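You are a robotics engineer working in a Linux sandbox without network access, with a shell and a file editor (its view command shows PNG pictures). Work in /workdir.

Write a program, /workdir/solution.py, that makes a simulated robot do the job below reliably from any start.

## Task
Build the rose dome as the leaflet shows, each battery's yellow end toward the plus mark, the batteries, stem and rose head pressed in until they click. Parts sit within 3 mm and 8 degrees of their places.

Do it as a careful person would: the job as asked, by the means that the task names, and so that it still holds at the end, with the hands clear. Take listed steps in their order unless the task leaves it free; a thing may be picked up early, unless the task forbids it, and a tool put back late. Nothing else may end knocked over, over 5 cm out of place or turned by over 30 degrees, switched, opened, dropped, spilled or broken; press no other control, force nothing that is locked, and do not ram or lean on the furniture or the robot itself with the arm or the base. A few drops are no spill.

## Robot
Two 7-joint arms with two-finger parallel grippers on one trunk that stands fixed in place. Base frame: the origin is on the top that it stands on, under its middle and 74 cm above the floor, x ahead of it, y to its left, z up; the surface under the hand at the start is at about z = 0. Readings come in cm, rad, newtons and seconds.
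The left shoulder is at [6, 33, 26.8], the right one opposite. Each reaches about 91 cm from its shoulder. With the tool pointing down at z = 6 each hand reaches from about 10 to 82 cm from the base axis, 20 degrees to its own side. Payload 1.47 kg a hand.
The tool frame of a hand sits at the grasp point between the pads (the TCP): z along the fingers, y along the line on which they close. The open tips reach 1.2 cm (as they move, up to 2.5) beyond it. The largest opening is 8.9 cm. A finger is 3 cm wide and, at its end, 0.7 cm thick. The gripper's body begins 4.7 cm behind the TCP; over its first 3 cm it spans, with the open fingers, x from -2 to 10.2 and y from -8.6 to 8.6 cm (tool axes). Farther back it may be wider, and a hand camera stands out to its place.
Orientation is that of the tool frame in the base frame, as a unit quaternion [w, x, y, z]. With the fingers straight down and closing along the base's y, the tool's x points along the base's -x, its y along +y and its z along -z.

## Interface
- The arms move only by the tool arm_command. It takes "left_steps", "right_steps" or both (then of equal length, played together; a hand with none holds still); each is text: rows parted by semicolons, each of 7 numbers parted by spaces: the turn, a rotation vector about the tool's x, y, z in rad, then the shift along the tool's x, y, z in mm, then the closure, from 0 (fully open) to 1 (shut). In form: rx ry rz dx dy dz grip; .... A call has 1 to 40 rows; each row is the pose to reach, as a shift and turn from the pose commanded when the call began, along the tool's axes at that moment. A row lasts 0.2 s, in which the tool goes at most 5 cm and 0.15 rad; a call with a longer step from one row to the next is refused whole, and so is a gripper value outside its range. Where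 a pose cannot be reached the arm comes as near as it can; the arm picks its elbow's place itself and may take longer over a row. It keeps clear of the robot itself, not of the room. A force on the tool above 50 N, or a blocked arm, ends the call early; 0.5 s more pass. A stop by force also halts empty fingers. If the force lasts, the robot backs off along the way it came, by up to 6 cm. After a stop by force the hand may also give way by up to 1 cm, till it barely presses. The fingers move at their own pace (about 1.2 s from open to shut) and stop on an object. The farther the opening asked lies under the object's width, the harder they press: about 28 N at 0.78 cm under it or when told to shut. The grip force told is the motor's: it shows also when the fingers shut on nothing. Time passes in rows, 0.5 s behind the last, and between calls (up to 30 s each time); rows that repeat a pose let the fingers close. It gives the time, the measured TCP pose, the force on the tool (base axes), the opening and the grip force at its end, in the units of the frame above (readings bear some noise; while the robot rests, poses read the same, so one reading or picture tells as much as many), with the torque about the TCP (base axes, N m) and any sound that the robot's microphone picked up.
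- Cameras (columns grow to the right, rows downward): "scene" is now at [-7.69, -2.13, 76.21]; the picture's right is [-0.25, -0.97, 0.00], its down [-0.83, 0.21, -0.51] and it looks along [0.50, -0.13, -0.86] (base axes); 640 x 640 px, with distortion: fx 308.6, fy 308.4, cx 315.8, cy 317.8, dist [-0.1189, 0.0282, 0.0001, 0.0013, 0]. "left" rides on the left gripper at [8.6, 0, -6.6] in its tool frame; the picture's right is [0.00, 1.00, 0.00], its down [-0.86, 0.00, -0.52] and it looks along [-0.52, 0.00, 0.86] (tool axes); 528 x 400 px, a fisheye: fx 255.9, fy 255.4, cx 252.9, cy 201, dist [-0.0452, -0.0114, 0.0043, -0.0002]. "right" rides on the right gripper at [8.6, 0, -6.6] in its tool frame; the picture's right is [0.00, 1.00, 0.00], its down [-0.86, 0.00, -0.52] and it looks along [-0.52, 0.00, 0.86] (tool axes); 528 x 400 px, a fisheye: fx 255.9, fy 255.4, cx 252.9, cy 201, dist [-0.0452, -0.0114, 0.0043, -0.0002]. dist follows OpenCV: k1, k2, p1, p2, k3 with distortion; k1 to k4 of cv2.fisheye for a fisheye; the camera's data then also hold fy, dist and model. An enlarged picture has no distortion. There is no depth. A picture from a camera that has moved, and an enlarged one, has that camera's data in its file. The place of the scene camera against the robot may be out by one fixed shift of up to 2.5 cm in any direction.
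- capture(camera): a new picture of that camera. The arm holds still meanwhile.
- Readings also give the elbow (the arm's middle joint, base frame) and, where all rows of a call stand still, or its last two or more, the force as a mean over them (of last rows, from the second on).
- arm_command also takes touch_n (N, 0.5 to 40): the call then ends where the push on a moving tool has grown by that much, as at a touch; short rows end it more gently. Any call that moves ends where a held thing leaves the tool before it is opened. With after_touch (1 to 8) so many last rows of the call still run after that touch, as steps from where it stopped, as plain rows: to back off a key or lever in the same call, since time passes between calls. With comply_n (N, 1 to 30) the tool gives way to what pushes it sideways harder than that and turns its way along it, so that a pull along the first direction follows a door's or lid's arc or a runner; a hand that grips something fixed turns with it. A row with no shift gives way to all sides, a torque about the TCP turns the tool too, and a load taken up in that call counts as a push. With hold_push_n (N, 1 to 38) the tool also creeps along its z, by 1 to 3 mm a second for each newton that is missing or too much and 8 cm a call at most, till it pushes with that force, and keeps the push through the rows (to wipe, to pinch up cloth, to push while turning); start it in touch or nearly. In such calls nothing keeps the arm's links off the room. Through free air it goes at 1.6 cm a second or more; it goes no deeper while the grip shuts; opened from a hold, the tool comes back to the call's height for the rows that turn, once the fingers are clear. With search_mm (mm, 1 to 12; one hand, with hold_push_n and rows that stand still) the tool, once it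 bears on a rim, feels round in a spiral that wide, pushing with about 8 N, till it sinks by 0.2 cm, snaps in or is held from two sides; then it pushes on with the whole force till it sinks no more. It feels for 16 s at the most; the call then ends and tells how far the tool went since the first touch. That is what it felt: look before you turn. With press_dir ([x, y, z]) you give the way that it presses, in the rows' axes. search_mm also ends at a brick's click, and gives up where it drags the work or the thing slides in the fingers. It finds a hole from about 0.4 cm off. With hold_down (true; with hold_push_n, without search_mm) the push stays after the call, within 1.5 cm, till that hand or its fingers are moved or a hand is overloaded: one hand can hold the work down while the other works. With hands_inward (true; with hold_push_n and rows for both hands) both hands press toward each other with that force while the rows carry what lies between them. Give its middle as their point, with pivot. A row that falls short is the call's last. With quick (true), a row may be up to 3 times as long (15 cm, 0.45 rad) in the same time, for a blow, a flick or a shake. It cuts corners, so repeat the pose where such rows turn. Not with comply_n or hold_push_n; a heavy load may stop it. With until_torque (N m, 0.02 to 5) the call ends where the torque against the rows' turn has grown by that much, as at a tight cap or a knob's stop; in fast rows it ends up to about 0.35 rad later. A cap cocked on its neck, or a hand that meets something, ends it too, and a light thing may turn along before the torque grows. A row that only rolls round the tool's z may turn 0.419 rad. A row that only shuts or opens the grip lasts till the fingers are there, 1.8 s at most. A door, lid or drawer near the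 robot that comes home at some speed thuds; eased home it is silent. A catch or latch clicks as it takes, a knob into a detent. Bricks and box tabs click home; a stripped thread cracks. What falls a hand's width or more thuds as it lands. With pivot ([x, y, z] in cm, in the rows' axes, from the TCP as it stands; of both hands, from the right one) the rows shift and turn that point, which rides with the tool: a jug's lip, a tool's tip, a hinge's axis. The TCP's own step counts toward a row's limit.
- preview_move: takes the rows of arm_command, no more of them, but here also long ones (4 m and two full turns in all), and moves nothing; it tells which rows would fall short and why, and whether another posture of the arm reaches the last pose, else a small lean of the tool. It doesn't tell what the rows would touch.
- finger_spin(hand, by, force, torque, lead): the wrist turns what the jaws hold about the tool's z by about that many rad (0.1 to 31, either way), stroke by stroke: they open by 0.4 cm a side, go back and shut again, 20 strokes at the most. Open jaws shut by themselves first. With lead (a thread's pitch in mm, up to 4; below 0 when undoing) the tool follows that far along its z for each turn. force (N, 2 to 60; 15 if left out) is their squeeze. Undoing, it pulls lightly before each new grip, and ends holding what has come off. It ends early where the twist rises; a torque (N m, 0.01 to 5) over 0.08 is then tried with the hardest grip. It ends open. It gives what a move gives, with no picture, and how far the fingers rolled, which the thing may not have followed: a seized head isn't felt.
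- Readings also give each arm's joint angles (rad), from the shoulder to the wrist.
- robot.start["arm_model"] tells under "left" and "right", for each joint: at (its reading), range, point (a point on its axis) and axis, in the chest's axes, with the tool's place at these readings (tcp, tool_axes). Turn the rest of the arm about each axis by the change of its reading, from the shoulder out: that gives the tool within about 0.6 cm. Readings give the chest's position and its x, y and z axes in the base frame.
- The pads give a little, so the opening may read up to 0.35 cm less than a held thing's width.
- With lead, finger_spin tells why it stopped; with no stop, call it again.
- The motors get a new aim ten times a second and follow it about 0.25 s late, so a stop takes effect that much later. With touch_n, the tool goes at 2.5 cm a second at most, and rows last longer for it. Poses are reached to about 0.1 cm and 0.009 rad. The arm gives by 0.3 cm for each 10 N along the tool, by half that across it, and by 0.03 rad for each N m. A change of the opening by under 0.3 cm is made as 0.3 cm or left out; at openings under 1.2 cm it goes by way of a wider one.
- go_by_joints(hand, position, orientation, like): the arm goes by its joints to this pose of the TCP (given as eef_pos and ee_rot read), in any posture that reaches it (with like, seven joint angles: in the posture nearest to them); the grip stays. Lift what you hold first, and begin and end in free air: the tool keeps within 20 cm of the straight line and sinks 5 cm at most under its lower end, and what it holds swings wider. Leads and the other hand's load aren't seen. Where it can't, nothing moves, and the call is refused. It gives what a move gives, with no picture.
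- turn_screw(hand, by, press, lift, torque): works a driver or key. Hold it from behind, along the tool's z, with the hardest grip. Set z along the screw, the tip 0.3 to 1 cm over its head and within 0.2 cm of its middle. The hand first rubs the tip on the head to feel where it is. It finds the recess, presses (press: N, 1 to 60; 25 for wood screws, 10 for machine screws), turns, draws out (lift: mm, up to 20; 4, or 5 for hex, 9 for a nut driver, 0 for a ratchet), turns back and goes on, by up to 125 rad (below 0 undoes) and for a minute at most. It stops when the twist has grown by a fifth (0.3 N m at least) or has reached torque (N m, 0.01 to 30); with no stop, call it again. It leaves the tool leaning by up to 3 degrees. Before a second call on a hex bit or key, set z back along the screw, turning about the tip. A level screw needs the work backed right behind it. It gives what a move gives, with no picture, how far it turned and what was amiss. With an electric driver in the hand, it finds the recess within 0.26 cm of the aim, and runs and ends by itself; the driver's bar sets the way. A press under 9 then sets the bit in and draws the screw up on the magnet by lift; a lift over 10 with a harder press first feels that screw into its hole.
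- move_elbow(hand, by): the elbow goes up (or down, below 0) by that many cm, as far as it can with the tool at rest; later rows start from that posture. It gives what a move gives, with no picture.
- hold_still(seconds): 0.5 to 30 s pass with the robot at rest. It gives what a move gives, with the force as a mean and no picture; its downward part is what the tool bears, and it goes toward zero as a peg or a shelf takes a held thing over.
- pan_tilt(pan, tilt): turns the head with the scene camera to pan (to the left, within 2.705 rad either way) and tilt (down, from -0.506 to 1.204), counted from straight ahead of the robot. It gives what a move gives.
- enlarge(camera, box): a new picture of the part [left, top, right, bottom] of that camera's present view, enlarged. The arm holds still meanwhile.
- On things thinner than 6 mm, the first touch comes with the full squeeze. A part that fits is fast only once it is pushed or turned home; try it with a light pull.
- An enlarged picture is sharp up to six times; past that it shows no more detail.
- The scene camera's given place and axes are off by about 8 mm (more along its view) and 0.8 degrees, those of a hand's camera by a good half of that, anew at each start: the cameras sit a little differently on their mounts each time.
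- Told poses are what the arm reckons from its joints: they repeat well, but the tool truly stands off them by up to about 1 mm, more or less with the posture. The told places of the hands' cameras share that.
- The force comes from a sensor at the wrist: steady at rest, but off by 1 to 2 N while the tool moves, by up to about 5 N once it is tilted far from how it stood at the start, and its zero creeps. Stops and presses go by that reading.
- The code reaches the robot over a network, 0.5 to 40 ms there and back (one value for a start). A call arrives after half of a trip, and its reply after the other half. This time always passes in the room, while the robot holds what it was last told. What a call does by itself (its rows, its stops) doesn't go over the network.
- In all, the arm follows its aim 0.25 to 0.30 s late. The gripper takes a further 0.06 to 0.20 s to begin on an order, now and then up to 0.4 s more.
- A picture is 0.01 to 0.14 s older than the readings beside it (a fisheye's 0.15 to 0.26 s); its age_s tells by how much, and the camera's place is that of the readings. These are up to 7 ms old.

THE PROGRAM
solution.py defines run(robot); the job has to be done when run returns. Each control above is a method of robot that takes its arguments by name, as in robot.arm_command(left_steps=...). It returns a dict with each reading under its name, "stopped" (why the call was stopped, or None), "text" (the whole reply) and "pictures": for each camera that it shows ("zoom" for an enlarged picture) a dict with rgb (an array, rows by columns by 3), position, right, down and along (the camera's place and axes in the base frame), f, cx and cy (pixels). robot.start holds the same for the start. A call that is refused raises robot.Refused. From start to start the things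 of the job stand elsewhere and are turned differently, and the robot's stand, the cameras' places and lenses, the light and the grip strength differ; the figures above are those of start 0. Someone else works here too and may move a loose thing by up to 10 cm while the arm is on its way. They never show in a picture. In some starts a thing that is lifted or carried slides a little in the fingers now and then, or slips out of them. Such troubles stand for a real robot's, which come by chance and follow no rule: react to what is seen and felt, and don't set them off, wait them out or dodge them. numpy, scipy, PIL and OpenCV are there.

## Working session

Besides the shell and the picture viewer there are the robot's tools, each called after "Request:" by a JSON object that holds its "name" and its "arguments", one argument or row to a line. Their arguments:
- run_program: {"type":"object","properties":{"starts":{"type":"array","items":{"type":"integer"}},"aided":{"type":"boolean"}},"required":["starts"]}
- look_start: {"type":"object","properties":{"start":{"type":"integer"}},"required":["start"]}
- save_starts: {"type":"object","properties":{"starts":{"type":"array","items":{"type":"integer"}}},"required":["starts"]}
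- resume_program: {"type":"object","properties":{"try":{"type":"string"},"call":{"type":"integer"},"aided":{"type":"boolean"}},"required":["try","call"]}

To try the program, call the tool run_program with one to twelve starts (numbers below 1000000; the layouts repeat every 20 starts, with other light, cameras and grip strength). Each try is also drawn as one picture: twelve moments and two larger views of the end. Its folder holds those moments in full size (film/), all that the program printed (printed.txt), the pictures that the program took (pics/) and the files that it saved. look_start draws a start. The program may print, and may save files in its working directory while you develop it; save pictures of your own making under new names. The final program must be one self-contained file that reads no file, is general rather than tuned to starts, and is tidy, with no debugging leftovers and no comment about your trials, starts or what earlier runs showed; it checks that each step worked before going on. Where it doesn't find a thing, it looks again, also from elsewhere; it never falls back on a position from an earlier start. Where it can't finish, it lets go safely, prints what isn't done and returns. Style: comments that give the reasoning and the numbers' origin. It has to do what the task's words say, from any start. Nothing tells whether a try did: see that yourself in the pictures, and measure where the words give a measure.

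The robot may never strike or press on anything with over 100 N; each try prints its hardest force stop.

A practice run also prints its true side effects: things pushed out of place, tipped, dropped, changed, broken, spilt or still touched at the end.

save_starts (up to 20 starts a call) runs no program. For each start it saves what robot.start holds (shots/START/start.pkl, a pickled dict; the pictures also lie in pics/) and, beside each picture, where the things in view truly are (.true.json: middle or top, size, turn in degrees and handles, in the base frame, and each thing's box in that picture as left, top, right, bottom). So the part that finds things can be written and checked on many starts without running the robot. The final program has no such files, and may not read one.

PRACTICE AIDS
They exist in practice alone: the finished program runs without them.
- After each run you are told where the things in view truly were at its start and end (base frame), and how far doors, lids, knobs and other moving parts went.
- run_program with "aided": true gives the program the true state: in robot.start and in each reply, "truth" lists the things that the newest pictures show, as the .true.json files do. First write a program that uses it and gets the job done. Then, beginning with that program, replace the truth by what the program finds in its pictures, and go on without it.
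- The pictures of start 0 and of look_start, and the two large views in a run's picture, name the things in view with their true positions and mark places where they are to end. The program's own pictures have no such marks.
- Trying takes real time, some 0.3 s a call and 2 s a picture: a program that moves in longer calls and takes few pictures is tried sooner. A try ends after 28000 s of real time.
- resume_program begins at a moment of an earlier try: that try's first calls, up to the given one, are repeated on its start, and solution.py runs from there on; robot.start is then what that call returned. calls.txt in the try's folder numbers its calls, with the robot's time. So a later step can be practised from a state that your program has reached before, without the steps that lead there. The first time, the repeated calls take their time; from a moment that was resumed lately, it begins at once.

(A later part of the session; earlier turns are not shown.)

```bash
cd /workdir && cat dev/e_things.py dev/f_table.py
```

```text
# ---------------------------------------------------------------- the things on the table

ABOVE = 100 * UP
FIXED = 0.002   # as a spread: this turn is not to be fitted


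def by_hue(rows):
    """The same rows, deaf to brightness: shadows and black things then count for nothing."""
    cues = rows[:, 9:]
    tinted = np.ptp(cues, axis=1, keepdims=True) > 0
    return np.hstack([rows[:, :9], np.where(tinted, 1.5 * (cues - cues.mean(1, keepdims=True)), cues)])


def widened(rows, by):
    """The same rows, scanned with a longer step from inside to outside."""
    return rows * ([1] * 6 + [by] * 3 + [1] * 3)


def beads(radius, z, size, count, turn=0.0):
    """So many spheres of this size on a level circle."""
    middles = radius * heading(turn + np.arange(count) * TURN / count) + z * UP
    return np.column_stack([middles, np.full(count, size)])


def pole(heights, size):
    return np.array([(0, 0, z, size) for z in heights], float)


class Thing:
    """Something that is found from above and that the arms keep clear of."""

    middle = np.zeros(3)   # the point by which it is found, in its own frame
    raised = 0.0           # how high its foot is expected

    def __init__(self, name, outline, solid, turns, core, sure, plan=None, pitch=0.25):
        self.name, self.outline = name, outline
        self.solid = np.vstack(solid)   # spheres that fill it
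        self.top = (self.solid[:, 2] + self.solid[:, 3]).max()
        self.turns = turns              # how often it looks the same in a full turn; 0: round
        self.core = core                # radius of the patch of table that it has to itself
        self.sure = sure                # scan score from which it counts as seen
        self.plan = outline(ABOVE) if plan is None else plan   # what the scan looks for
        self.pitch = pitch              # the scan's cell
        self.pose = None                # unknown till it is seen, and while it is held
        self.seat = None                # its pose in the base's frame, once it is built in
        self.last_place = 30 * X        # where to begin looking for it
        self.misses = []                # places where a close look did not find it

    @property
    def place(self):
        return self.pose(self.middle)

    def yaws(self):
        """Steps that move its outer edge by under three scan cells."""
        if not self.turns:
            return np.zeros(1)
        span = TURN / self.turns
        return np.linspace(0, span, int(span * length(self.plan[:, :2]).max() / (2.6 * self.pitch)) + 2)[:-1]

    def from_scan(self, pose, view):
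        """Its pose, given where the scan found its plan; of like turns the one it had before."""
        if self.pose is None or self.turns == 1:
            return pose
        turn = wrap(pose.yaw - self.pose.yaw, TURN / self.turns) if self.turns else 0.0
        return upright(pose.p, self.pose.yaw + turn)

    def gauge(self, views, guess):
        """Its exact pose from close views, with the share of its outline that was seen there."""
        turns = np.linspace(-0.35, 0.35, 9) if self.turns else [0.0]
        return locate(views, self.outline, [guess * Pose(R=rot(turn * UP)) for turn in turns], 1.6,
                      [0.3, 0.3, 0.5, FIXED, FIXED, 0.1 if self.turns else FIXED])

    def spheres(self, pose):
        return placed(pose.p[None], pose.R[None], self.solid)[0]

    def extent(self, pose):
        """Points all over what is measured of it, by which a picture is framed."""
        return pose(all_round(self.outline))

    def obstacles(self):
        return [balls(self.spheres(self.pose))]


class Board(Thing):
    """A wooden plate; parts may lie on it."""

    def __init__(self, name, half, pegs, turns, sure, pitch):
        super().__init__(name, slab_outline(*half), pegs, turns, 0, sure, pitch=pitch)
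        self.half = np.array(half)

    def from_scan(self, pose, view):
        """Fingers pass close by its edges and pegs, so the scan's coarse steps are not good enough."""
        pose = super().from_scan(pose, view)
        exact, score = fit([view], self.outline, pose, [0.4, 0.4, FIXED, FIXED, FIXED, 0.04], 0.8)
        return exact if score > 0.3 else pose

    def obstacles(self):
        return super().obstacles() + [block(self.pose, self.half)]


class Leaflet(Thing):
    def __init__(self):
        super().__init__("leaflet", leaflet_outline, [pole([0], 0)], 1, 0, 0.45,
                         widened(leaflet_outline(ABOVE), 1.5), 0.5)

    def yaws(self):
        return np.radians(np.arange(-30, 31, 2.0))   # it stands facing the robot

    def obstacles(self):
        back, face = self.pose.inverse(), unit([-LEAFLET_TOP, 0, LEAFLET_BACK])

        def distance(points):
            p = back(points)
            return np.maximum.reduce([p @ face, np.abs(p[..., 1]) - 21, p[..., 2] - LEAFLET_TOP, p[..., 0] - 19.3])
        return [distance]


# ---------------------------------------------------------------- the parts and their grips

ROUND = np.arange(16) * TURN / 16
LEANS = (0.0, 0.22, -0.22, 0.42, -0.42, 0.6, -0.6)


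def grips(sides, leans, low, contact, width, across=0.0, ahead=0.0):
    """Grips from above, as (tool pose in the part's frame, cost), the camera toward each of sides.

    The fingers' lowest corner is at height low, and at height contact the pads' middle is on
    the part's axis, but for across (along the tool's y) and ahead (the axis toward the camera).
    """
    made = []
    for lean in leans:
        slope, rise = np.tan(abs(lean)) + 1e-9, contact - low
        covered = min(rise / slope, 2 * FINGER_HALF / np.cos(lean) - rise * slope)
        way = 1 if lean >= 0 else -1
        for side in sides:
            R = pointing_down(side, lean)
            corner = low * UP + (way * (covered - rise * slope) / 2 - ahead) * heading(side)
            made.append((Pose(corner + R @ [-way * FINGER_HALF, across, -tip_reach(width)], R),
                         3 * abs(lean) + 8 * lean ** 2))
    return made


def along_leaves(count, leans, low, contact, width, across):
    """One pad on a leaf's tip, the other against the two leaves opposite."""
    leaves = np.arange(count) * TURN / count
    return [grip for way in (1, -1)
            for grip in grips(leaves + way * np.pi / 2, leans, low, contact, width, way * across)]


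class Part(Thing):
    """A thing that is built in: how it is gripped and where it goes."""

    click = False    # it has to be pressed home
    heavy = False    # it has to hang straight
    clear = False    # the camera sees through it
    green = False    # it is hard to tell from the green build behind it
    squeeze = 0.0    # the opening that is asked for to hold it
    slack = 0.4      # it is down when it bears within so much of its height
    play = 0.6       # seen farther from the axis, it is not on its guide

    def fitting(self, grips, widths, wide, height, lead, **traits):
        self.grips = grips
        self.widths = widths       # least and greatest opening while it is held
        self.wide = wide           # the opening with which the fingers come to it
        self.loose = wide          # and that with which they leave it
        self.height = height       # of its foot in the finished dome
        self.lead = lead           # how far above that it meets what guides it
        self.held_outline = self.outline
        self.tries = np.zeros(len(grips))   # how often each grip has come to nothing
        vars(self).update(traits)
        return self

    def seats(self):
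        """Its poses in the finished dome, in the base's frame; the leaflet lines all up with x."""
        count = self.turns or len(ROUND)
        return [upright(self.height * UP, k * TURN / count) for k in range(count)]

    def gauge_built(self, views, due):
        """Its pose in the build. Green on green, any edge counts; clutter alone then scores under 0.3."""
        if self.clear:
            return locate(views, band_outline, [due], 1.2, [0.3, 0.3, 0.02, FIXED, FIXED, FIXED])
        if self.green:
            pose, score = fit(views, lambda eye: self.outline(eye) * ([1] * 9 + [0] * 3), due,
                              [0.15, 0.15, 0.2, FIXED, FIXED, 0.08 if self.turns else FIXED])
            if score > 0.42:
                return pose, score
        return self.gauge(views, due)

    def gauge_held(self, view, guess):
        """Its pose in the fingers. One view tells depth poorly, so that is trusted unless it has slid."""
        spread = np.array([0.3, 0.15, 0.04, 0.02, 0.05, 0.1 if self.turns else FIXED])
        found, _ = search(view, self.held_outline, [guess], 1.3, view.tool.axis)
        fits = [fit([view], self.held_outline, start, spread, frame=view.tool.R) for start in (guess, found)]
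        # Mostly it has stayed where it was; a slide has to explain clearly more edges.
        stayed, slid = (score * len(in_picture(view, pose, self.held_outline)[0]) for pose, score in fits)
        pose, score = fits[int(slid > 1.15 * stayed)]
        if length(pose.p - guess.p) > 0.25:
            spread[2], spread[4] = 0.5, 0.12
            pose, score = fit([view], self.held_outline, pose, spread, frame=view.tool.R)
        return pose, score


class Battery(Part):
    def __init__(self):
        solid = [(x, 0, CELL_R, CELL_R) for x in np.linspace(-1.8, 1.8, 5)]
        super().__init__("battery", battery_outline, solid, 1, 1.0, 0.75, by_hue(battery_outline(ABOVE)))
        # The fingers have to fit between the cradle's lugs, 3.4 cm apart and 1.1 cm above its foot.
        # It first bears on the clips, 0.65 cm above its place.
        self.fitting(grips([0, np.pi], LEANS, 0.25, 1.1, 1.4), (1.1, 1.7), 2.7, CRADLE_Z + 0.05, 1.5,
                     click=True, slack=0.9, loose=2.2)

    def seats(self):
        """In either cradle, rolled by 0.2 rad: leaning so, the inner finger misses the post."""
        middle = Pose(CELL_R * UP)
        return [Pose([0, side * CRADLE_Y, self.height]) * middle * Pose(R=rot(-0.2 * side * X)) * middle.inverse()
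                for side in (1, -1)]


class Rose(Part):
    """It lies on its side, x upward. The pads take its bloom from above; the tool leans to stand it up."""

    middle = BLOOM_Z * UP

    def __init__(self):
        solid = [pole([BLOOM_Z], BLOOM_R), pole([0.6], 0.85), pole([1.8], 1.1)]
        super().__init__("rose head", socket_outline, solid, 0, 2.0, 0.85, by_hue(rim(BLOOM_R, 2.3, RED)), 0.4)
        made = []
        for lean in np.radians([35, 45, 55, 65, 75, 85]):
            for side in (0.0, 0.2, -0.2):
                R = pointing_down(side, lean)
                # The tips reach 1.3 cm past the bloom's middle.
                made.append((Pose(self.middle + R[:, 2] * (1.3 - tip_reach(5.0)), R), 2 * abs(lean - 0.9) + 5 * abs(side)))
        self.fitting(made, (4.0, 5.9), 7.0, 11.6, 0.9, click=True, green=True, play=1.6)

    def lying(self, foot, bloom):
        axis = unit(bloom - foot)
        return Pose(foot, axes_from(axis, np.cross(axis, UP) + 1e-6 * Y))

    def bloom(self, views, guess):
        """The middle of the red ball near guess, or None."""
        points = []
        for view in views:
            red = view.shades[..., 0] - view.shades[..., 1:].max(-1) > 0.55
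            pixels = np.argwhere(ndimage.binary_opening(red))[:, ::-1].astype(np.int32)
            pixels = pixels[length(pixels - view.pixels(guess)) < 3.6 * view.scale(guess)]
            if len(pixels) < 6 * view.scale(guess) ** 2:   # its outline holds about 15 square cm
                return None
            hull = cv2.moments(cv2.convexHull(pixels))
            points.append(view.camera.p + view.rays(np.array([hull["m10"], hull["m01"]]) / hull["m00"]))
        return crossing([view.camera.p for view in views], points, guess)

    def pointing(self, views, bloom):
        """Its pose with the socket in the greenest of all directions round the bloom."""
        k = np.arange(1500) + 0.5   # a golden-angle spiral spreads directions evenly
        rise = 1 - 2 * k / len(k)
        ways = heading(2.39996 * k) * np.sqrt(1 - rise ** 2)[:, None] + UP * rise[:, None]
        ways = ways[ways[:, 2] > -0.42]   # lower, the socket would be in the table
        score = 0
        for view in views:
            green = view.shades[..., 1] - view.shades[..., 0]
            green = cv2.GaussianBlur(np.clip(green - np.median(green), 0, 0.3), (0, 0), 0.35 * view.scale(bloom))
            score = score + sample(green, view.pixels(bloom + 3.6 * ways)[:, None])[:, 0]
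        return self.lying(bloom + BLOOM_Z * ways[score.argmax()], bloom)

    def from_scan(self, pose, view):
        return self.pointing([view], pose.p + BLOOM_R * UP)

    def gauge(self, views, guess):
        bloom = self.bloom(views, guess(self.middle))
        if bloom is None:
            return guess, 0.0
        if guess.tilt < 0.3:   # upright, it hides its socket
            return guess.shifted(bloom - guess(self.middle)), 1.0
        pose, score = fit(views, socket_outline, self.pointing(views, bloom), [0.3, 0.3, 0.3, 0.1, 0.1, 0.1], 0.4)
        return self.lying(pose.p, bloom), score

    gauge_built = gauge

    def extent(self, pose):
        return pose(np.vstack([np.zeros(3), self.middle + BLOOM_R * np.vstack([np.eye(3), -np.eye(3)])]))

    def gauge_held(self, view, guess):
        """Squeezed, the bloom stays where it is but may turn, so the socket is looked for all round."""
        found, _ = search(view, socket_outline, [guess], 1.3, view.camera.axis)
        pose, score = fit([view], socket_outline, found, [0.3, 0.3, 0.3, 0.1, 0.1, 0.1])
        return Pose(pose.p, between(guess.axis, guess(self.middle) - pose.p) @ guess.R), score


def leaf_part(name, outline, count, height, leaf, sure, pitch, plan):
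    solid = [pole([0.6, height - 0.6], 0.65)] + [beads(r, z, size, count) for r, z, size in leaf]
    return Part(name, outline, solid, count, 0.7, sure, plan, pitch)


def make_parts():
    """The parts in the leaflet's order."""
    solid = [beads(3.9, 1.3, 1.35, 16), beads(2.0, 1.4, 1.3, 6), pole([2.8], 1.25)]
    cover = Part("moss cover", cover_outline, solid, 0, 5.0, 0.65,
                 by_hue(np.vstack([rim(1.5, 5.2, GREEN), rim(4, 1.2, -YELLOW, n=12)])), 0.4)
    cover.fitting(grips(ROUND, LEANS, 2.95, 3.6, 2.3), (1.9, 2.7), 3.8, DECK, 4.0)

    ring = Part("light ring", ring_outline, [beads(1.7, 0.55, 0.58, 12)], 8, 2.0, 0.73, ring_outline(ABOVE)[:56], 0.2)
    ring.fitting(grips(ROUND, LEANS, 0.2, 0.7, 4.3), (3.8, 4.9), 5.8, 5.2, 1.2)

    shaft = np.vstack([rim(z, STEM_R, GREEN, n=8) for z in (3, 4, 5, 6, 7, 7.5)] + [rim(2, HUB_R, GREEN, n=16)])
    stem = Part("stem", stem_outline, [pole(np.arange(0.3, 7.5, 0.59), 0.33), pole([1.8], 0.68)], 0, 0.7, 0.5, shaft, 0.2)
    # It stands in a socket of the peg board. The tips take it just over its collar, and push on that.
    stem.fitting(grips(ROUND, LEANS[:3], 2.1, 3.6, 0.6, ahead=0.7), (0.3, 0.9), 2.4, 4.8, 1.6,
                 click=True, green=True, raised=1.2, held_outline=stem_foot_outline)

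    pair = leaf_part("leaf pair", pair_outline, 2, 1.8, [(1.5, 1.1, 0.8), (2.5, 1.3, 1.2), (3.8, 1.5, 0.8)],
                     0.7, 0.25, pair_outline(ABOVE)[48:])
    pair.fitting(grips([0, np.pi], LEANS, 0.3, 1.2, 2.0), (1.1, 2.8), 3.9, 6.8, 5.7, green=True)

    trio = leaf_part("leaf trio", trio_outline, 3, 1.8, [(1.4, 1.2, 0.6), (2.3, 1.2, 0.8)],
                     0.72, 0.25, trio_outline(ABOVE)[48:])
    trio.fitting(along_leaves(3, LEANS, 0.3, 1.3, 4.8, 0.78), (3.4, 5.3), 6.2, 8.6, 3.9, green=True)

    star = leaf_part("sepal star", star_outline, 5, 1.2, [(1.4, 1.0, 0.45)], 0.5, 0.2,
                     np.vstack([star_outline(ABOVE)[48:], widened(by_hue(rim(1.1, 1.55, GREEN, n=20)), 3.5)]))
    star.fitting(along_leaves(5, LEANS, 0.2, 1.05, 3.45, 0.17), (2.7, 3.9), 4.8, 10.4, 2.1, green=True)

    # The thin gold band is scanned as two steps, each with its inner sample on the band.
    band = [rim(0.2, DOME_R - 0.1 + 0.27 * way, way * (YELLOW + DARK), n=24) for way in (1, -1)]
    dome = Part("dome", knob_outline, [beads(5.1, 1.0, 1.0, 16), pole([6.1, 9, 11.6], 6.1), pole([18, 19.7], 1.2)], 0, 5.8,
                0.36, np.vstack(band + [rim(FLANGE, 1.66, YELLOW, n=32), rim(20.5, KNOB_R, YELLOW, n=16)]))
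    # Nothing centres it on the base, so it has to be seen well within the task's 3 mm.
    dome.fitting(grips(ROUND, LEANS[:5], 18.5, 19.7, 2.1), (1.7, 2.5), 4.0, 1.6, 3.6, heavy=True, clear=True,
                 slack=0.7, play=0.25, held_outline=band_outline)

    loops = [beads(r, z, size, 2) for r, z, size in ((2.2, 0.8, 0.6), (3.7, 1.0, 1.0), (3.9, 1.9, 0.9))]
    tails = [beads(r, 0.4, size, 2, np.radians(-48)) for r, size in ((2.4, 0.5), (3.9, 0.8))]
    bow = Part("bow", bow_outline, [pole([0.6], 1.4), *loops, *tails], 2, 1.5, 0.62, by_hue(bow_outline(ABOVE)))
    # Its ring is soft: an opening of 2.7 cm holds it with 2 to 3 N. Even so it rubs on the knob
    # till it is let go, and then slides down the rest of the way.
    bow.fitting(grips([-0.47, np.pi - 0.47], LEANS, 0.2, 0.8, 2.8), (2.5, 3.1), 4.3, 1.6 + FLANGE, 2.8,
                squeeze=2.7, slack=1.8)
    return [Battery(), Battery(), cover, ring, stem, pair, trio, star, Rose(), dome, bow]


def make_base():
    solid = [beads(6.5, 0.8, 0.9, 28), beads(3.9, 1.9, 1.5, 12), pole([3.0, 3.9, 4.8, 5.7], 0.72)]
    return Thing("base", base_outline, solid, 1, 7.0, 0.72, base_outline(ABOVE)[::2], 0.33)


def make_mound():
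    """The base with the cover on, as the scan sees it."""
    return Thing("mound", moss_outline, [pole([0], 0)], 0, 7.0, 0.6, by_hue(rim(1.5, 5.2, GREEN)), 0.4)


def make_boards():
    """The peg board, with the stem's socket at (-8.5, 4), and the small battery rest."""
    pegs = [(0, 4, 1.7, 0.3), (8.5, 4, 1.7, 0.3), (-5.5, -4.5, 1.7, 0.3), (5.5, -4.5, 1.7, 0.3), (-8.5, 4, 1.9, 0.9)]
    return [Board("peg board", (12, 8, 1.0), pegs, 2, 0.55, 0.5), Board("rest", (4, 4, 0.8), [pole([0], 0)], 4, 0.58, 0.33)]

# ---------------------------------------------------------------- what is known of the table

# The top, the wall behind it, and the mast of the scene camera: foot, neck, bar and leaning post.
ROOM = [lambda points: points[..., 2], lambda points: 76 - points[..., 0],
        cylinder([0, 0], 5, 4.5), cylinder([0, 0], 3.5, 8), block(Pose([-1, 0, 8.7]), np.array([7, 1.8, 1.2])),
        block(Pose([-9.5, 0, 45], rot(-0.26 * Y)), np.array([1.2, 1, 37]))]
FEET = np.array([[6, 33], [6, -33], [0, 0]])   # of the arms and of the mast


def unseen(points):
    """While the tall things are not found, they may be anywhere but right at the arms' feet."""
    at_foot = length(points[..., None, :2] - FEET[:2]).min(-1) < 15
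    return np.where(at_foot, 50.0, points[..., 2] - LEAFLET_TOP - 0.5)


class Table:
    """The things and where they were last seen."""

    def __init__(self):
        self.leaflet, self.boards, self.base, self.parts = Leaflet(), make_boards(), make_base(), make_parts()
        self.cover, self.ring, self.stem = self.parts[2:5]
        self.rose, self.dome = self.parts[8:10]
        self.mound = make_mound()
        # Plain shapes are looked for last, when the others have claimed their places.
        self.things = [self.leaflet, *self.boards, self.base] + [self.parts[i] for i in (2, 8, 9, 10, 0, 1, 5, 6, 3, 7, 4)]
        self.blind = True     # a tall thing may stand anywhere
        self.base_yaw = 0.0   # kept for when the cover hides the marks that show it

    def built(self):
        return [self.base] + [part for part in self.parts if part.seat is not None]

    def obstacles(self, ignore=()):
        return ROOM + [unseen] * self.blind + [distance for thing in self.things for distance in
                                               (thing.obstacles() if thing.pose and thing not in ignore else [])]

    def record(self, thing, pose):
        """Note a thing's pose; what is built into the base goes with the base."""
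        thing.pose = pose
        if pose:
            thing.last_place = thing.place
        if thing is self.base:
            self.base_yaw = pose.yaw if pose else self.base_yaw
            for part in self.built()[1:]:
                part.pose = pose and pose * part.seat
        board = self.boards[0]
        if thing is self.stem and pose and board.pose and board.pose.inverse()(pose.p)[0] > 0:
            board.pose = board.pose * upright([0, 0, 0], np.pi)   # the stem tells its ends apart

    def on_base(self, thing):
        return bool(self.base.pose) and length((thing.place - self.base.place)[:2]) < 4

    def floor(self, p):
        """The height of what a thing at p stands on."""
        return max([0.0] + [board.half[2] for board in self.boards
                            if board.pose and (np.abs(board.pose.inverse()(p))[:2] < board.half[:2]).all()])

    def possible(self, thing, p, view):
        """Not so, if another thing is there, or the leaflet is in the way: it shows the parts too."""
        if not -5 < p[0] < 75.5 or length(p[:2] - FEET).min() < 7:
            return False
        if sum(length((p - miss)[:2]) < 1.5 for miss in thing.misses) > 1:
            return False
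        if thing is self.leaflet:
            return p[0] > 35 and abs(p[1]) < 35
        if self.leaflet.pose:
            way = p + np.linspace(0.02, 1, 40)[:, None] * (view.camera.p - p)
            if self.leaflet.obstacles()[0](way).min() < -0.3:
                return False
        return not any(other is not thing and other.pose and other.seat is None and other.core and thing.core
                       and length((other.place - p)[:2]) < other.core + thing.core - 0.5
                       for other in self.things)

    def looks(self, thing):
        """What shows of a thing from above, and at which height: the cover hides the base's marks."""
        if thing is self.base and self.dome.seat:
            return self.dome, self.dome.height
        if thing is self.base and self.cover.seat:
            return self.mound, DECK
        return thing, thing.raised

    def spot(self, thing, views, near=None, radius=34.0, strict=1.0):
        """Scan the views for a thing, near a place or under each camera; records it if it is seen."""
        shown, raised = self.looks(thing)
        plan = turned(Pose(raised * UP), shown.plan)
        hits = [(score, pose, view) for view in views
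                for pose, score in scan(view, plan, shown.yaws(), view.camera.p if near is None else near, radius, shown.pitch)
                if score > 0.6 * shown.sure and self.possible(thing, pose.p, view)]

        def merit(hit):
            """A second view that agrees settles close calls."""
            same = [score for score, pose, view in hits if view is not hit[2] and length(pose.p - hit[1].p) < 2.5]
            return hit[0] + 0.15 * max(same, default=0)
        sure = [hit for hit in hits if hit[0] >= strict * shown.sure]
        if not sure:
            return False
        _, pose, view = max(sure, key=merit)
        # On a board, it is nearer to the camera along the same line of sight.
        higher = max(0, self.floor(pose.p) - raised) if thing.core else 0
        sight = view.camera.p - pose.p - plan[:, 2].mean() * UP
        pose = pose.shifted(higher * sight / sight[2] + thing.raised * UP)
        self.record(thing, thing.from_scan(pose, view) if shown is thing else upright(pose.p, self.base_yaw))
        return True

    def refresh(self, view, things):
        """Bring up to date those things that the view should show; gives what is no longer to be seen."""
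        missing = []
        for thing in things:
            if thing.pose and (thing is self.base or not self.on_base(thing)):
                shown, raised = self.looks(thing)
                place = thing.place
                if view.shows(upright(at_height(place, raised), thing.pose.yaw)(shown.plan[:, :3])).mean() > 0.85:
                    # Someone may have moved it by up to 10 cm; if not, a fainter trace in its place will do.
                    if not any(self.spot(thing, [view], place, *how) for how in ((2.5,), (13,), (1.5, 0.65))):
                        missing.append(thing)
                    elif length((thing.place - place)[:2]) > 1.5: log("MOVED", thing.name, place, thing.place)   #D
        return missing
```

```bash
cd /workdir && cat dev/g_cell.py dev/y_dev.py dev/fake.py dev/mk.sh dev/sum.py dev/resume.py
```

```text
# ---------------------------------------------------------------- looking round

# From 55 cm up, seven pictures cover the top within the arms' reach: (hand, x, y).
SURVEY = [(0, 52, 36), (0, 26, 44), (0, 22, 8), (1, 46, -2), (1, 44, -36), (1, 24, -48), (1, 16, -14)]
# Views of the base that tell a camera's shift from its turn: (bearing, lean, distance, to the side).
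CALIBRATION = [(-2, 0, 24, 0), (-1, -0.37, 22, 9), (0, 0, 30, -11), (0, 0.24, 20, 0), (1, -0.28, 26, -9), (2, 0, 22, 9)]
# Pairs of moves of the tool that give two views some 8 cm apart, with their costs; rolling needs the least room.
SIGHTS = [(Pose(a * Y), Pose(b * Y), cost)
          for a, b, cost in ((-4.5, 4.5, 0), (4.5, -4.5, 0), (7, 0, 1.5), (-7, 0, 1.5), (-2.5, 2.5, 3))]
SIGHTS.append((Pose(R=rot(-0.4 * UP)), Pose(R=rot(0.4 * UP)), 4))


class Cell(Table):
    """The two arms at the table, and how they look at it."""

    def __init__(self, robot):
        super().__init__()
        self.robot, self.last, self.clicks = robot, robot.start, 0
        self.calibrated = False
        self.hands = [Hand(self, "left"), Hand(self, "right")]

    def note(self, reply):
        """Take in the robot's reply; it may tell of a click, or that a part has slipped out."""
        self.last = reply
        self.clicks += "snap" in str(reply.get("heard"))
        if reply.get("heard"): log("HEARD", reply["heard"])   #D
        for hand in self.hands:
            if hand.part and ("left the tool" in str(reply["stopped"]) or not hand.grips(hand.part)):
                log("SLIP", hand.part.name, hand.pose(hand.held.p), hand.gap, hand.reading("finger_force"), reply["stopped"])   #D
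                part, hand.part, hand.aim = hand.part, None, hand.pose
                part.last_place = hand.pose((hand.held * Pose(part.middle)).p)
                raise Lost(part, "has slipped out of the fingers")

    def park(self, hand):
        """Out to its own side and high up, where it is in nobody's way."""
        place = np.array([-4, 74 * np.sign(hand.chain.shoulder[1]), 38])
        if length(hand.pose.p - place) > 5 and hand.go([[Pose(place, pointing_down(side))] for side in ROUND]) is None:
            raise Trouble(f"the {hand.name} arm finds no way to the side")

    def overhead(self, hand, point, height=42.0):
        """Bring the camera over point, and the hand higher than any loose thing. False if it can't."""
        self.park(hand.other)
        R = pointing_down(0, -0.3)   # so the point lies clear of the fingers in the picture
        point = at_height(point, 0)
        tool = hand.vantage(Pose(point + height * UP - R @ hand.camera.p, R), point + beads(6, 2, 0, 12)[:, :3])
        side = heading(bearing(R[:, 0]))
        spins = [upright(point, turn) * Pose(-point) for turn in ROUND]
        for lower in (0, 4, 9, 15):
            for shifts in ([0], [7, -7], [14, -14]):
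                ways = [[spin * tool.shifted(by * side - lower * UP)] for by in shifts for spin in spins]
                if hand.go(ways, need=1.5) is not None:
                    return True
        return False

    def survey_view(self, which, x, y):
        hand, point = self.hands[which], np.array([x, y, 0.0])
        views = [hand.shot(point, 31)] if self.overhead(hand, point, 55) else []
        if views and hand.mount.p.any(): show("find", views, [])   #D
        return views

    def survey(self):
        """Find all things, and find out how the hands' cameras truly sit."""
        for hand in self.hands:
            hand.follow([Pose(at_height(hand.aim.p, max(hand.aim.p[2], 38)), hand.aim.R)], step=4)
        views = [(self.hands[spot[0]], view) for spot in SURVEY for view in self.survey_view(*spot)]
        for thing in self.things:
            self.spot(thing, [view for _, view in views])
        for thing in (self.leaflet, self.dome, self.base):
            if thing.pose is None:
                self.find(thing)
        self.blind = False
        for hand in self.hands[::-1]:
            self.calibrate(hand)
        self.calibrated = True
        for hand, view in views:
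            view.camera = view.told * hand.mount
        for thing in self.things:
            if thing.pose and thing is not self.base:
                near = thing.place
                self.spot(thing, [view for _, view in views if view.shows(near)], near, 4, 0.8)
        log_things(self)   #D

    def find(self, thing):
        """Look for a thing where it last was, then from all the survey's places and from beside them."""
        log("FIND", thing.name)   #D
        self.record(thing, None)
        self.blind |= thing in (self.dome, self.base)
        near = thing.last_place[:2]
        spots = [(int(near[1] < 0), *near)] + sorted(SURVEY, key=lambda spot: length(spot[1:] - near))
        if not any(self.spot(thing, self.survey_view(which, x + dx, y + dy))
                   for dx, dy in ((0, 0), (7, -7), (-6, 7)) for which, x, y in spots):
            raise Trouble(f"the {thing.name} is nowhere to be seen")
        self.blind = not all(tall.pose for tall in (self.leaflet, self.dome, self.base))

    def glance(self, hand, thing):
        """Look down on a thing and its neighbours before the hand goes among them."""
        place = thing.place
        if not self.overhead(hand, place):
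            raise Trouble(f"the {hand.name} hand finds no way over the {thing.name}")
        view = hand.shot(at_height(place, 0), 22)
        # Small things are easily mixed up as long as the cameras are not calibrated.
        missing = self.refresh(view, self.things[1:] if self.calibrated else [self.base, self.dome])
        show(f"glance_{thing.name}", view, [(t.pose, t.outline) for t in self.things if t.pose])   #D
        log("glance", thing.name, hand.name, thing.place, "missing", [t.name for t in missing])   #D
        if self.dome in missing or thing in missing:
            raise Lost(self.dome if self.dome in missing else thing)

    def own_fingers(self, hand):
        """A view of the fingertips, their edges in it, and the tool's pose that goes with the told camera."""
        hand.set_gap(1.5)
        hand.follow([self.backdrop(hand, hand.aim(2 * UP), 2.0)])
        view, outline = hand.shot(hand.pose(2 * UP), 3.0), tips_outline(hand.gap)
        view.tool = None   # so that the fingers don't count as hiding themselves
        tool = view.told * hand.camera.inverse()
        guesses = [tool.shifted(by * view.camera.axis) for by in np.linspace(-1.8, 1.8, 13)]
        seen, _ = fit([view], outline, search(view, outline, guesses, 1.8, view.camera.axis)[0], [0.5] * 3 + [0.02] * 3)
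        *edges, weights = find_edges(view, seen, outline, 0.06)
        show("tips", view, [(seen, outline)])   #D
        return view, (*edges, weights * (weights.mean() > 0.85)), tool

    def calibrate(self, hand):
        """The camera's true mount, from six views of the base; done again if the base was moved meanwhile."""
        for _ in range(3):
            try:
                self.glance(hand, self.base)
            except Lost as lost:
                self.find(lost.thing)
            middle = self.base.pose(3 * UP)
            outward = bearing(middle - hand.chain.shoulder)
            views, poses = [], []
            self.park(hand.other)
            for side, lean, away, aside in CALIBRATION:
                changes = [(turn, back) for turn in (0, 0.3, -0.3, 0.6, -0.6) for back in (0, 6)]
                ways = []
                for turn, back in changes:
                    R = pointing_down(outward + side + turn, lean)
                    ways.append([Pose(middle + R @ (aside * Y - hand.camera((away + back) * UP)), R)])
                # Things are known to about 2 cm so far.
                if hand.go(ways, [3 * abs(turn) + 0.3 * back for turn, back in changes], need=3.0) is not None:
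                    view = hand.shot(middle, 6.5)
                    pose, score = locate([view], base_outline, [self.base.pose], 2.5, [1, 1, 1, 0.05, 0.05, 0.1])
                    if score > 0.5:
                        views.append(view)
                        poses.append(pose)
            self.overhead(hand, middle)
            if len(views) >= 4:
                found = [find_edges(view, pose, base_outline, 0.06) for view, pose in zip(views, poses)]
                hand.camera.p = np.mean([view.tool.inverse()(view.told.p) for view in views], 0)
                tips, edges, tool = self.own_fingers(hand)
                mount, base = calibrate(views + [tips], found + [edges], poses[0], tool)
                m0, _ = calibrate(views + [tips], found + [(*edges[:3], 0 * edges[3])], poses[0], tool)   #D
                log("tips", hand.name, edges[3].mean().round(2), "free", [round(float(beside(tips, tool, edges, tips.told * m0)[i].mean()), 3) for i in (np.r_[0:8, 16:24], np.r_[8:16], np.r_[24:32])], m0.p)   #D
                misses = [length(view.pixels(pose(DECK * UP)) - view.pixels(base(DECK * UP), view.told * mount))
                          / view.scale(base.p) for view, pose in zip(views, poses)]
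                log("mount", hand.name, mount.p, rotvec(mount.R), base.p, np.degrees(base.yaw).round(1), np.array(misses))   #D
                if max(misses) < 0.25:
                    hand.mount = mount
                    return self.record(self.base, base)
        raise Trouble(f"the {hand.name} camera does not get a steady view of the base")

    def sight(self, hand, near, points, then=(), touched=None):
        """Two pictures of points, from either side of the pose near; None if there is no room.

        They are taken in a posture from which the hand can go on through the poses then, so
        that the arm's own errors are the same in looking and in working.
        """
        self.park(hand.other)
        # Leaning more than this, the camera would look level, into the clutter of the room.
        near = near * Pose(R=rot(max(0, np.arcsin(-near.R[2, 0]) - 0.45) * Y))
        for back in (0, 3, 8, 15):
            start = near.shifted(back * unit(UP - near.axis))
            pairs = [(start * a, start * b) for a, b, _ in SIGHTS]
            pairs = [(hand.vantage(a, points), hand.vantage(b, points)) for a, b in pairs] + pairs
            ways = [[a, a.toward(b, 0.5), b, *(b.toward(pose, 0.5) for pose in then[:1]), *then] for a, b in pairs]
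            chosen = hand.go(ways, [cost + plain for plain in (0, 3) for _, _, cost in SIGHTS], touched=touched)
            if chosen is not None:
                views = [hand.shot(points, 1.3)]
                hand.glide(ways[chosen][2])
                return views + [hand.shot(points, 1.3)]
        return None

    def backdrop(self, hand, point, radius):
        """A pose near by in which the camera sees this part of the hand's load against the bare table."""
        tool = hand.aim
        shifts = np.arange(0, 15.1, 2.5)[:, None] * heading(ROUND)[:, None]
        places = (tool.p + shifts).reshape(-1, 3)
        q, ok = hand.chain.solve(places, np.tile(tool.R, (len(places), 1, 1)), np.tile(hand.q, (len(places), 1)))
        ok &= (hand.room(q, hand.gap) > 1.5) & (np.abs(q - hand.q).max(1) < 0.8)
        eye = tool(hand.camera.p)
        farther = np.linspace(1.2, eye[2] / max(eye[2] - point[2], 2), 12)[:, None]
        cone = np.hstack([eye + farther * (point - eye), farther * radius])
        bare = room_left(cone + np.pad(places - tool.p, ((0, 0), (0, 1)))[:, None], self.obstacles()[2:])
        merit = np.minimum(bare, 0).reshape(len(ROUND), -1) - 0.1 * length(shifts)
        # A place counts only if those on the way to it are free as well.
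        merit[:, 1:][~np.minimum.accumulate(ok.reshape(merit.shape)[:, 1:], 1)] = -np.inf
        return Pose(places[merit.argmax()], tool.R)

# dev helpers
import pickle, time, sys
from PIL import Image
np.set_printoptions(precision=2,suppress=True,linewidth=220,legacy='1.25')
_log=[None,0,time.process_time()]
def log(*a):
    if _log[0] is None: _log[0]=open('log.txt','a')
    print(*a,file=_log[0],flush=True)
def keep(name,view):
    d={k:((v.p,v.R) if isinstance(v,Pose) else v) for k,v in view.__dict__.items() if k not in('shades','rgb')}
    Image.fromarray(view.rgb).save(name+'.png'); pickle.dump(d,open(name+'.pkl','wb'))
def load(name):
    v=View.__new__(View); d=pickle.load(open(name,'rb'))
    v.__dict__={k:(Pose(*x) if k in('told','camera','tool') and x is not None else x) for k,x in d.items()}; v.__dict__.setdefault('gap',8.88); v.__dict__.setdefault('load',())
    if 'rgb' not in d: v.rgb=np.array(Image.open(name[:-4]+'.png').convert('RGB'))
    return v
def draw(view,pose,outline,name=None,im=None,col=(255,0,255)):
    im=view.rgb.copy() if im is None else im
    for u in in_picture(view,pose,outline)[1]: cv2.circle(im,(int(round(u[0]*16)),int(round(u[1]*16))),20,col,-1,cv2.LINE_AA,4)
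    if name: Image.fromarray(im).save(name+'.png')
    return im
def show(name,views,marks):
    _log[1]+=1; name='%03d_%s'%(_log[1],name.split()[-1] if ' ' not in name else name.split('_')[0]+'_'+name.split()[-1])
    views=views if isinstance(views,list) else [views]; ims=[]
    for k,v in enumerate(views):
        keep(f'v{name}{k}',v); im=v.rgb.copy()
        for j,(p,o) in enumerate(marks): draw(v,p,o,im=im,col=((255,0,255),(0,255,255))[j%2])
        ims.append(cv2.resize(im,(528,528)))
    Image.fromarray(np.hstack(ims)).save(f's{name}.jpg',quality=85); pickle.dump([(p.p,p.R) for p,_ in marks],open(f'm{name}.pkl','wb')); log('  [%s cpu %.0f]'%(name,time.process_time()-_log[2]))
def log_things(c):
    log('things',[(t.name.split()[-1],t.pose and t.place.round(1).tolist()) for t in c.things])
def _pp(p): return p and (p.p,p.R)
def checkpoint(j,part):
    k=j.parts.index(part)
    pickle.dump(dict(clock=j.last['clock'],yaw=j.base_yaw,things=[(_pp(t.pose),_pp(t.seat),t.last_place) for t in j.things],
        hands=[(_pp(h.mount),_pp(h.camera),_pp(h.aim),h.closure) for h in j.hands]),open(f'cp{k}.pkl','wb'))
def resumed(j):
    import glob,os
    if j.last['clock']<1: return False
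    d=pickle.load(open('/workdir/resume.pkl','rb')); P=lambda x:x and Pose(*x)
    for t,(a,b,c) in zip(j.things,d['things']): t.pose,t.seat,t.last_place=P(a),P(b),c
    for h,(a,b,c,e) in zip(j.hands,d['hands']): h.mount,h.camera,h.aim,h.closure=P(a),P(b),P(c),e
    j.base_yaw=d['yaw']; j.blind=False; j.calibrated=True; return True
import sys,os,pickle,time; sys.path.insert(0,'/workdir/dev')
import lib; from lib import *
from truth import truth
class Fake:
    class Refused(Exception): pass
    def __init__(s,n):
        s.start=pickle.load(open(f'/workdir/shots/{n}/start.pkl','rb')); s.state={k:v for k,v in s.start.items() if k not in('pictures','arm_model')}; s.calls=0; s.joint=0; s.least=(9,)
    def put(s,h,q,pose):
        x,y,z,w=Rotation.from_matrix(pose.R).as_quat(); s.state=dict(s.state); s.state.update({h.name+'_joint angles':list(q),h.name+'_eef_pos':list(pose.p),h.name+'_ee_rot':[w,x,y,z],'stopped':None,'heard':None})
    def hand(s,n): return s.job.hands[n=='right']
    def go_by_joints(s,hand,position,orientation,like):
        w,x,y,z=orientation; s.put(s.hand(hand),like,Pose(position,Rotation.from_quat([x,y,z,w]).as_matrix())); s.joint+=1; return s.state
    def arm_command(s,left_steps=None,right_steps=None,**o):
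        h=s.hand('left' if left_steps else 'right'); q=h.q[None]; s.calls+=1
        for r in (left_steps or right_steps).split(';'):
            v=np.array(r.split(),float); P=h.aim*Pose(v[3:6]/10,rot(v[:3])); q,ok=h.chain.solve(P.p[None],P.R[None],q,6)
        s.put(h,q[0],P if ok[0] else h.chain.pose(q[0])); g=FULL_GAP*(1-v[6])
        s.state[h.name+'_finger_force']=5
        if 'touch_n' in o and h.part: s.put(h,q[0],P.shifted(.8*UP)); s.state['stopped']='touch as much as was asked'
        s.state[h.name+'_finger_gap']=np.mean(s.part.widths) if s.part and abs(g-s.part.squeeze)<.01 else g
        return s.state
def setup(n):
    r=Fake(n); j=Job(r); r.job=j; r.part=None; bats=[0,1]
    for t in truth(n):
        nm=t['name'].split()[-1]; c=np.array(t['centre']); y=np.radians(t['yaw']); z=t['foot_top_z'][0]
        if nm=='block': continue
        th=j.parts[bats.pop(0)] if nm=='battery' else next(x for x in j.things if x.name.split()[-1]==nm)
        if nm=='trio': c=c-.55*heading(y)
        if nm=='leaflet': c=c-9.65*heading(y+np.pi/2); y+=np.pi/2
        th.pose=upright(at_height(c,z),y)
        if nm=='head': th.pose=ROSE[n](j)
    return r,j
V=lambda n:[load(f'/workdir/sv/{n}/w{k}.pkl') for k in range(7)]
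def rose(n):
    def f(j):
        t=next(t for t in truth(n) if t['name'].endswith('head')); c=np.array(t['centre']); vs=V(n); v=min([v for v in vs if v.shows(c)],key=lambda v:length((v.camera.p-c)[:2]))
        j.rose.pose=None; assert j.spot(j.rose,[v],c,5); P=j.rose.pose; d=heading(bearing(P.axis))*np.sin(np.radians(t['tilt']))+UP*np.cos(np.radians(t['tilt']))
        return j.rose.lying(c-3.15*d,c+1.05*d)
    return f
ROSE={n:rose(n) for n in range(20)}
if __name__=='__main__':
  Hand.shot=lambda s,p,r:type('V',(),{})(); Job.refresh=lambda s,*v:[]; Job.gauge_base=lambda s,*v:None; Job.gauge_held=lambda s,h:None; lib.show=lambda *a:None
  tk=Job.take
  def take(s,p,e): s.robot.part=p; return tk(s,p,e)
  Job.take=take
  Thing.gauge=Rose.gauge=Part.gauge_built=Rose.gauge_built=lambda s,v,g:(g,1.0); Job.press=lambda s,h,c:True
  for n in map(int,sys.argv[1:]):
    lib._log[0]=open(f'/tmp/fake{n}.txt','w'); r,j=setup(n); t0=time.time(); out=[]
    for t in j.things:
        if t.pose is None and t not in j.boards: out.append('no '+t.name); v=V(n); j.spot(t,v)
    for h in j.hands: h.follow([Pose(at_height(h.aim.p,38),h.aim.R)])
    j.blind=False
    for p in j.parts:
        log('=====',p.name)
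        try: j.build_in(p); out.append([h for h in j.hands if h.pose.p[0]>0][0].name[0])
        except Trouble as e:
            out.append(f'[{p.name}: {e}]'); 
            for h in j.hands: h.part=None
            p.seat=j.free_seats(p)[0]; p.pose=j.base.pose*p.seat
            for h in j.hands:
                if h.pose.p[2]<28: h.follow([h.aim.shifted(8*UP)])
    print(n,'%.0fs'%(time.time()-t0),r.joint,r.calls,*out,flush=True)
#!/bin/bash
# dev build (with logging) -> solution.py and dev/lib.py; "mk.sh final" strips the dev lines (#D); #F lines are final-only
cd /workdir
if [ "$1" = final ]; then cat dev/[a-h]_*.py | grep -v '#D$' | sed 's/   #F$//' > solution.py; else cat dev/[a-h]_*.py dev/y_dev.py | grep -v '#F$' > dev/lib.py; cp dev/lib.py solution.py; fi
python3 -c "import solution"; wc -l solution.py
# one line per part of each run: python3 dev/sum.py runs/032*
import sys,re
for d in sys.argv[1:]:
    print('##',d.split('/')[-1]); line=''
    def br(l,k=0): return re.sub(r'\s+',' ',re.findall(r'\[([^]]*)\]',l)[k]).strip().replace('0.','.')
    for l in open(d+'/log.txt'):
        w=l.split()
        if not w: continue
        sc=re.search(r'score (\S+)',l); sc=sc and sc.group(1)[-3:]
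        if w[0]=='=====':
            if line: print(line)
            line=w[-2]+':'
        elif w[0]=='tips': line+=' '+l.strip()
        elif w[0]=='gauge': line+=f' g{sc}'
        elif w[0]=='closed': line+=' c'+w[1]
        elif w[0]=='glance' and w[1]=='base' and line and not line.startswith(' '): line+=' '+w[2][0].upper()
        elif w[0]=='base': line+=f' b{sc}z{br(l).split()[2]}'
        elif w[0]=='held': line+=f' h[{br(l)}]{sc}'
        elif w[0]=='lowered': line+=' v'+br(l).split()[2]
        elif w[0]=='SEARCH': line+=f' S[{br(l)}]'
        elif w[0]=='press': F=br(l,1).split()[2]; line=re.sub(r' p[-\d.]+$','',line)+' p'+F
        elif w[0]=='HEARD': line+=' *'+w[1]
        elif w[0]=='inspect': line+=f' i[{br(l)}]t{w[-3]} {sc}'
        elif w[0] in('SLIP','TROUBLE','GAVE','FIND','MAKE','END','MOVED'): line+=' <'+re.sub(r'\s+',' ',l.strip())[:110]+'>'
        elif w[0] in('SHORT','TRAVEL','refused') or w[0]=='STOP' and 'it sank' not in l: line+=' !'+w[0]
    print(line)
# python3 dev/resume.py runs/NNN_startS k  -> call number to resume at for part k; writes resume.pkl
import sys,pickle,shutil,re
d,k=sys.argv[1:3]; shutil.copy(f'{d}/cp{k}.pkl','/workdir/resume.pkl'); c=pickle.load(open(f'{d}/cp{k}.pkl','rb'))['clock']
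print(c); print(*[l[:100] for l in open(d+'/calls.txt') if (m:=re.search(r'(\d+\.\d+)',l)) and abs(float(m.group(1))-c)<1.5])
```

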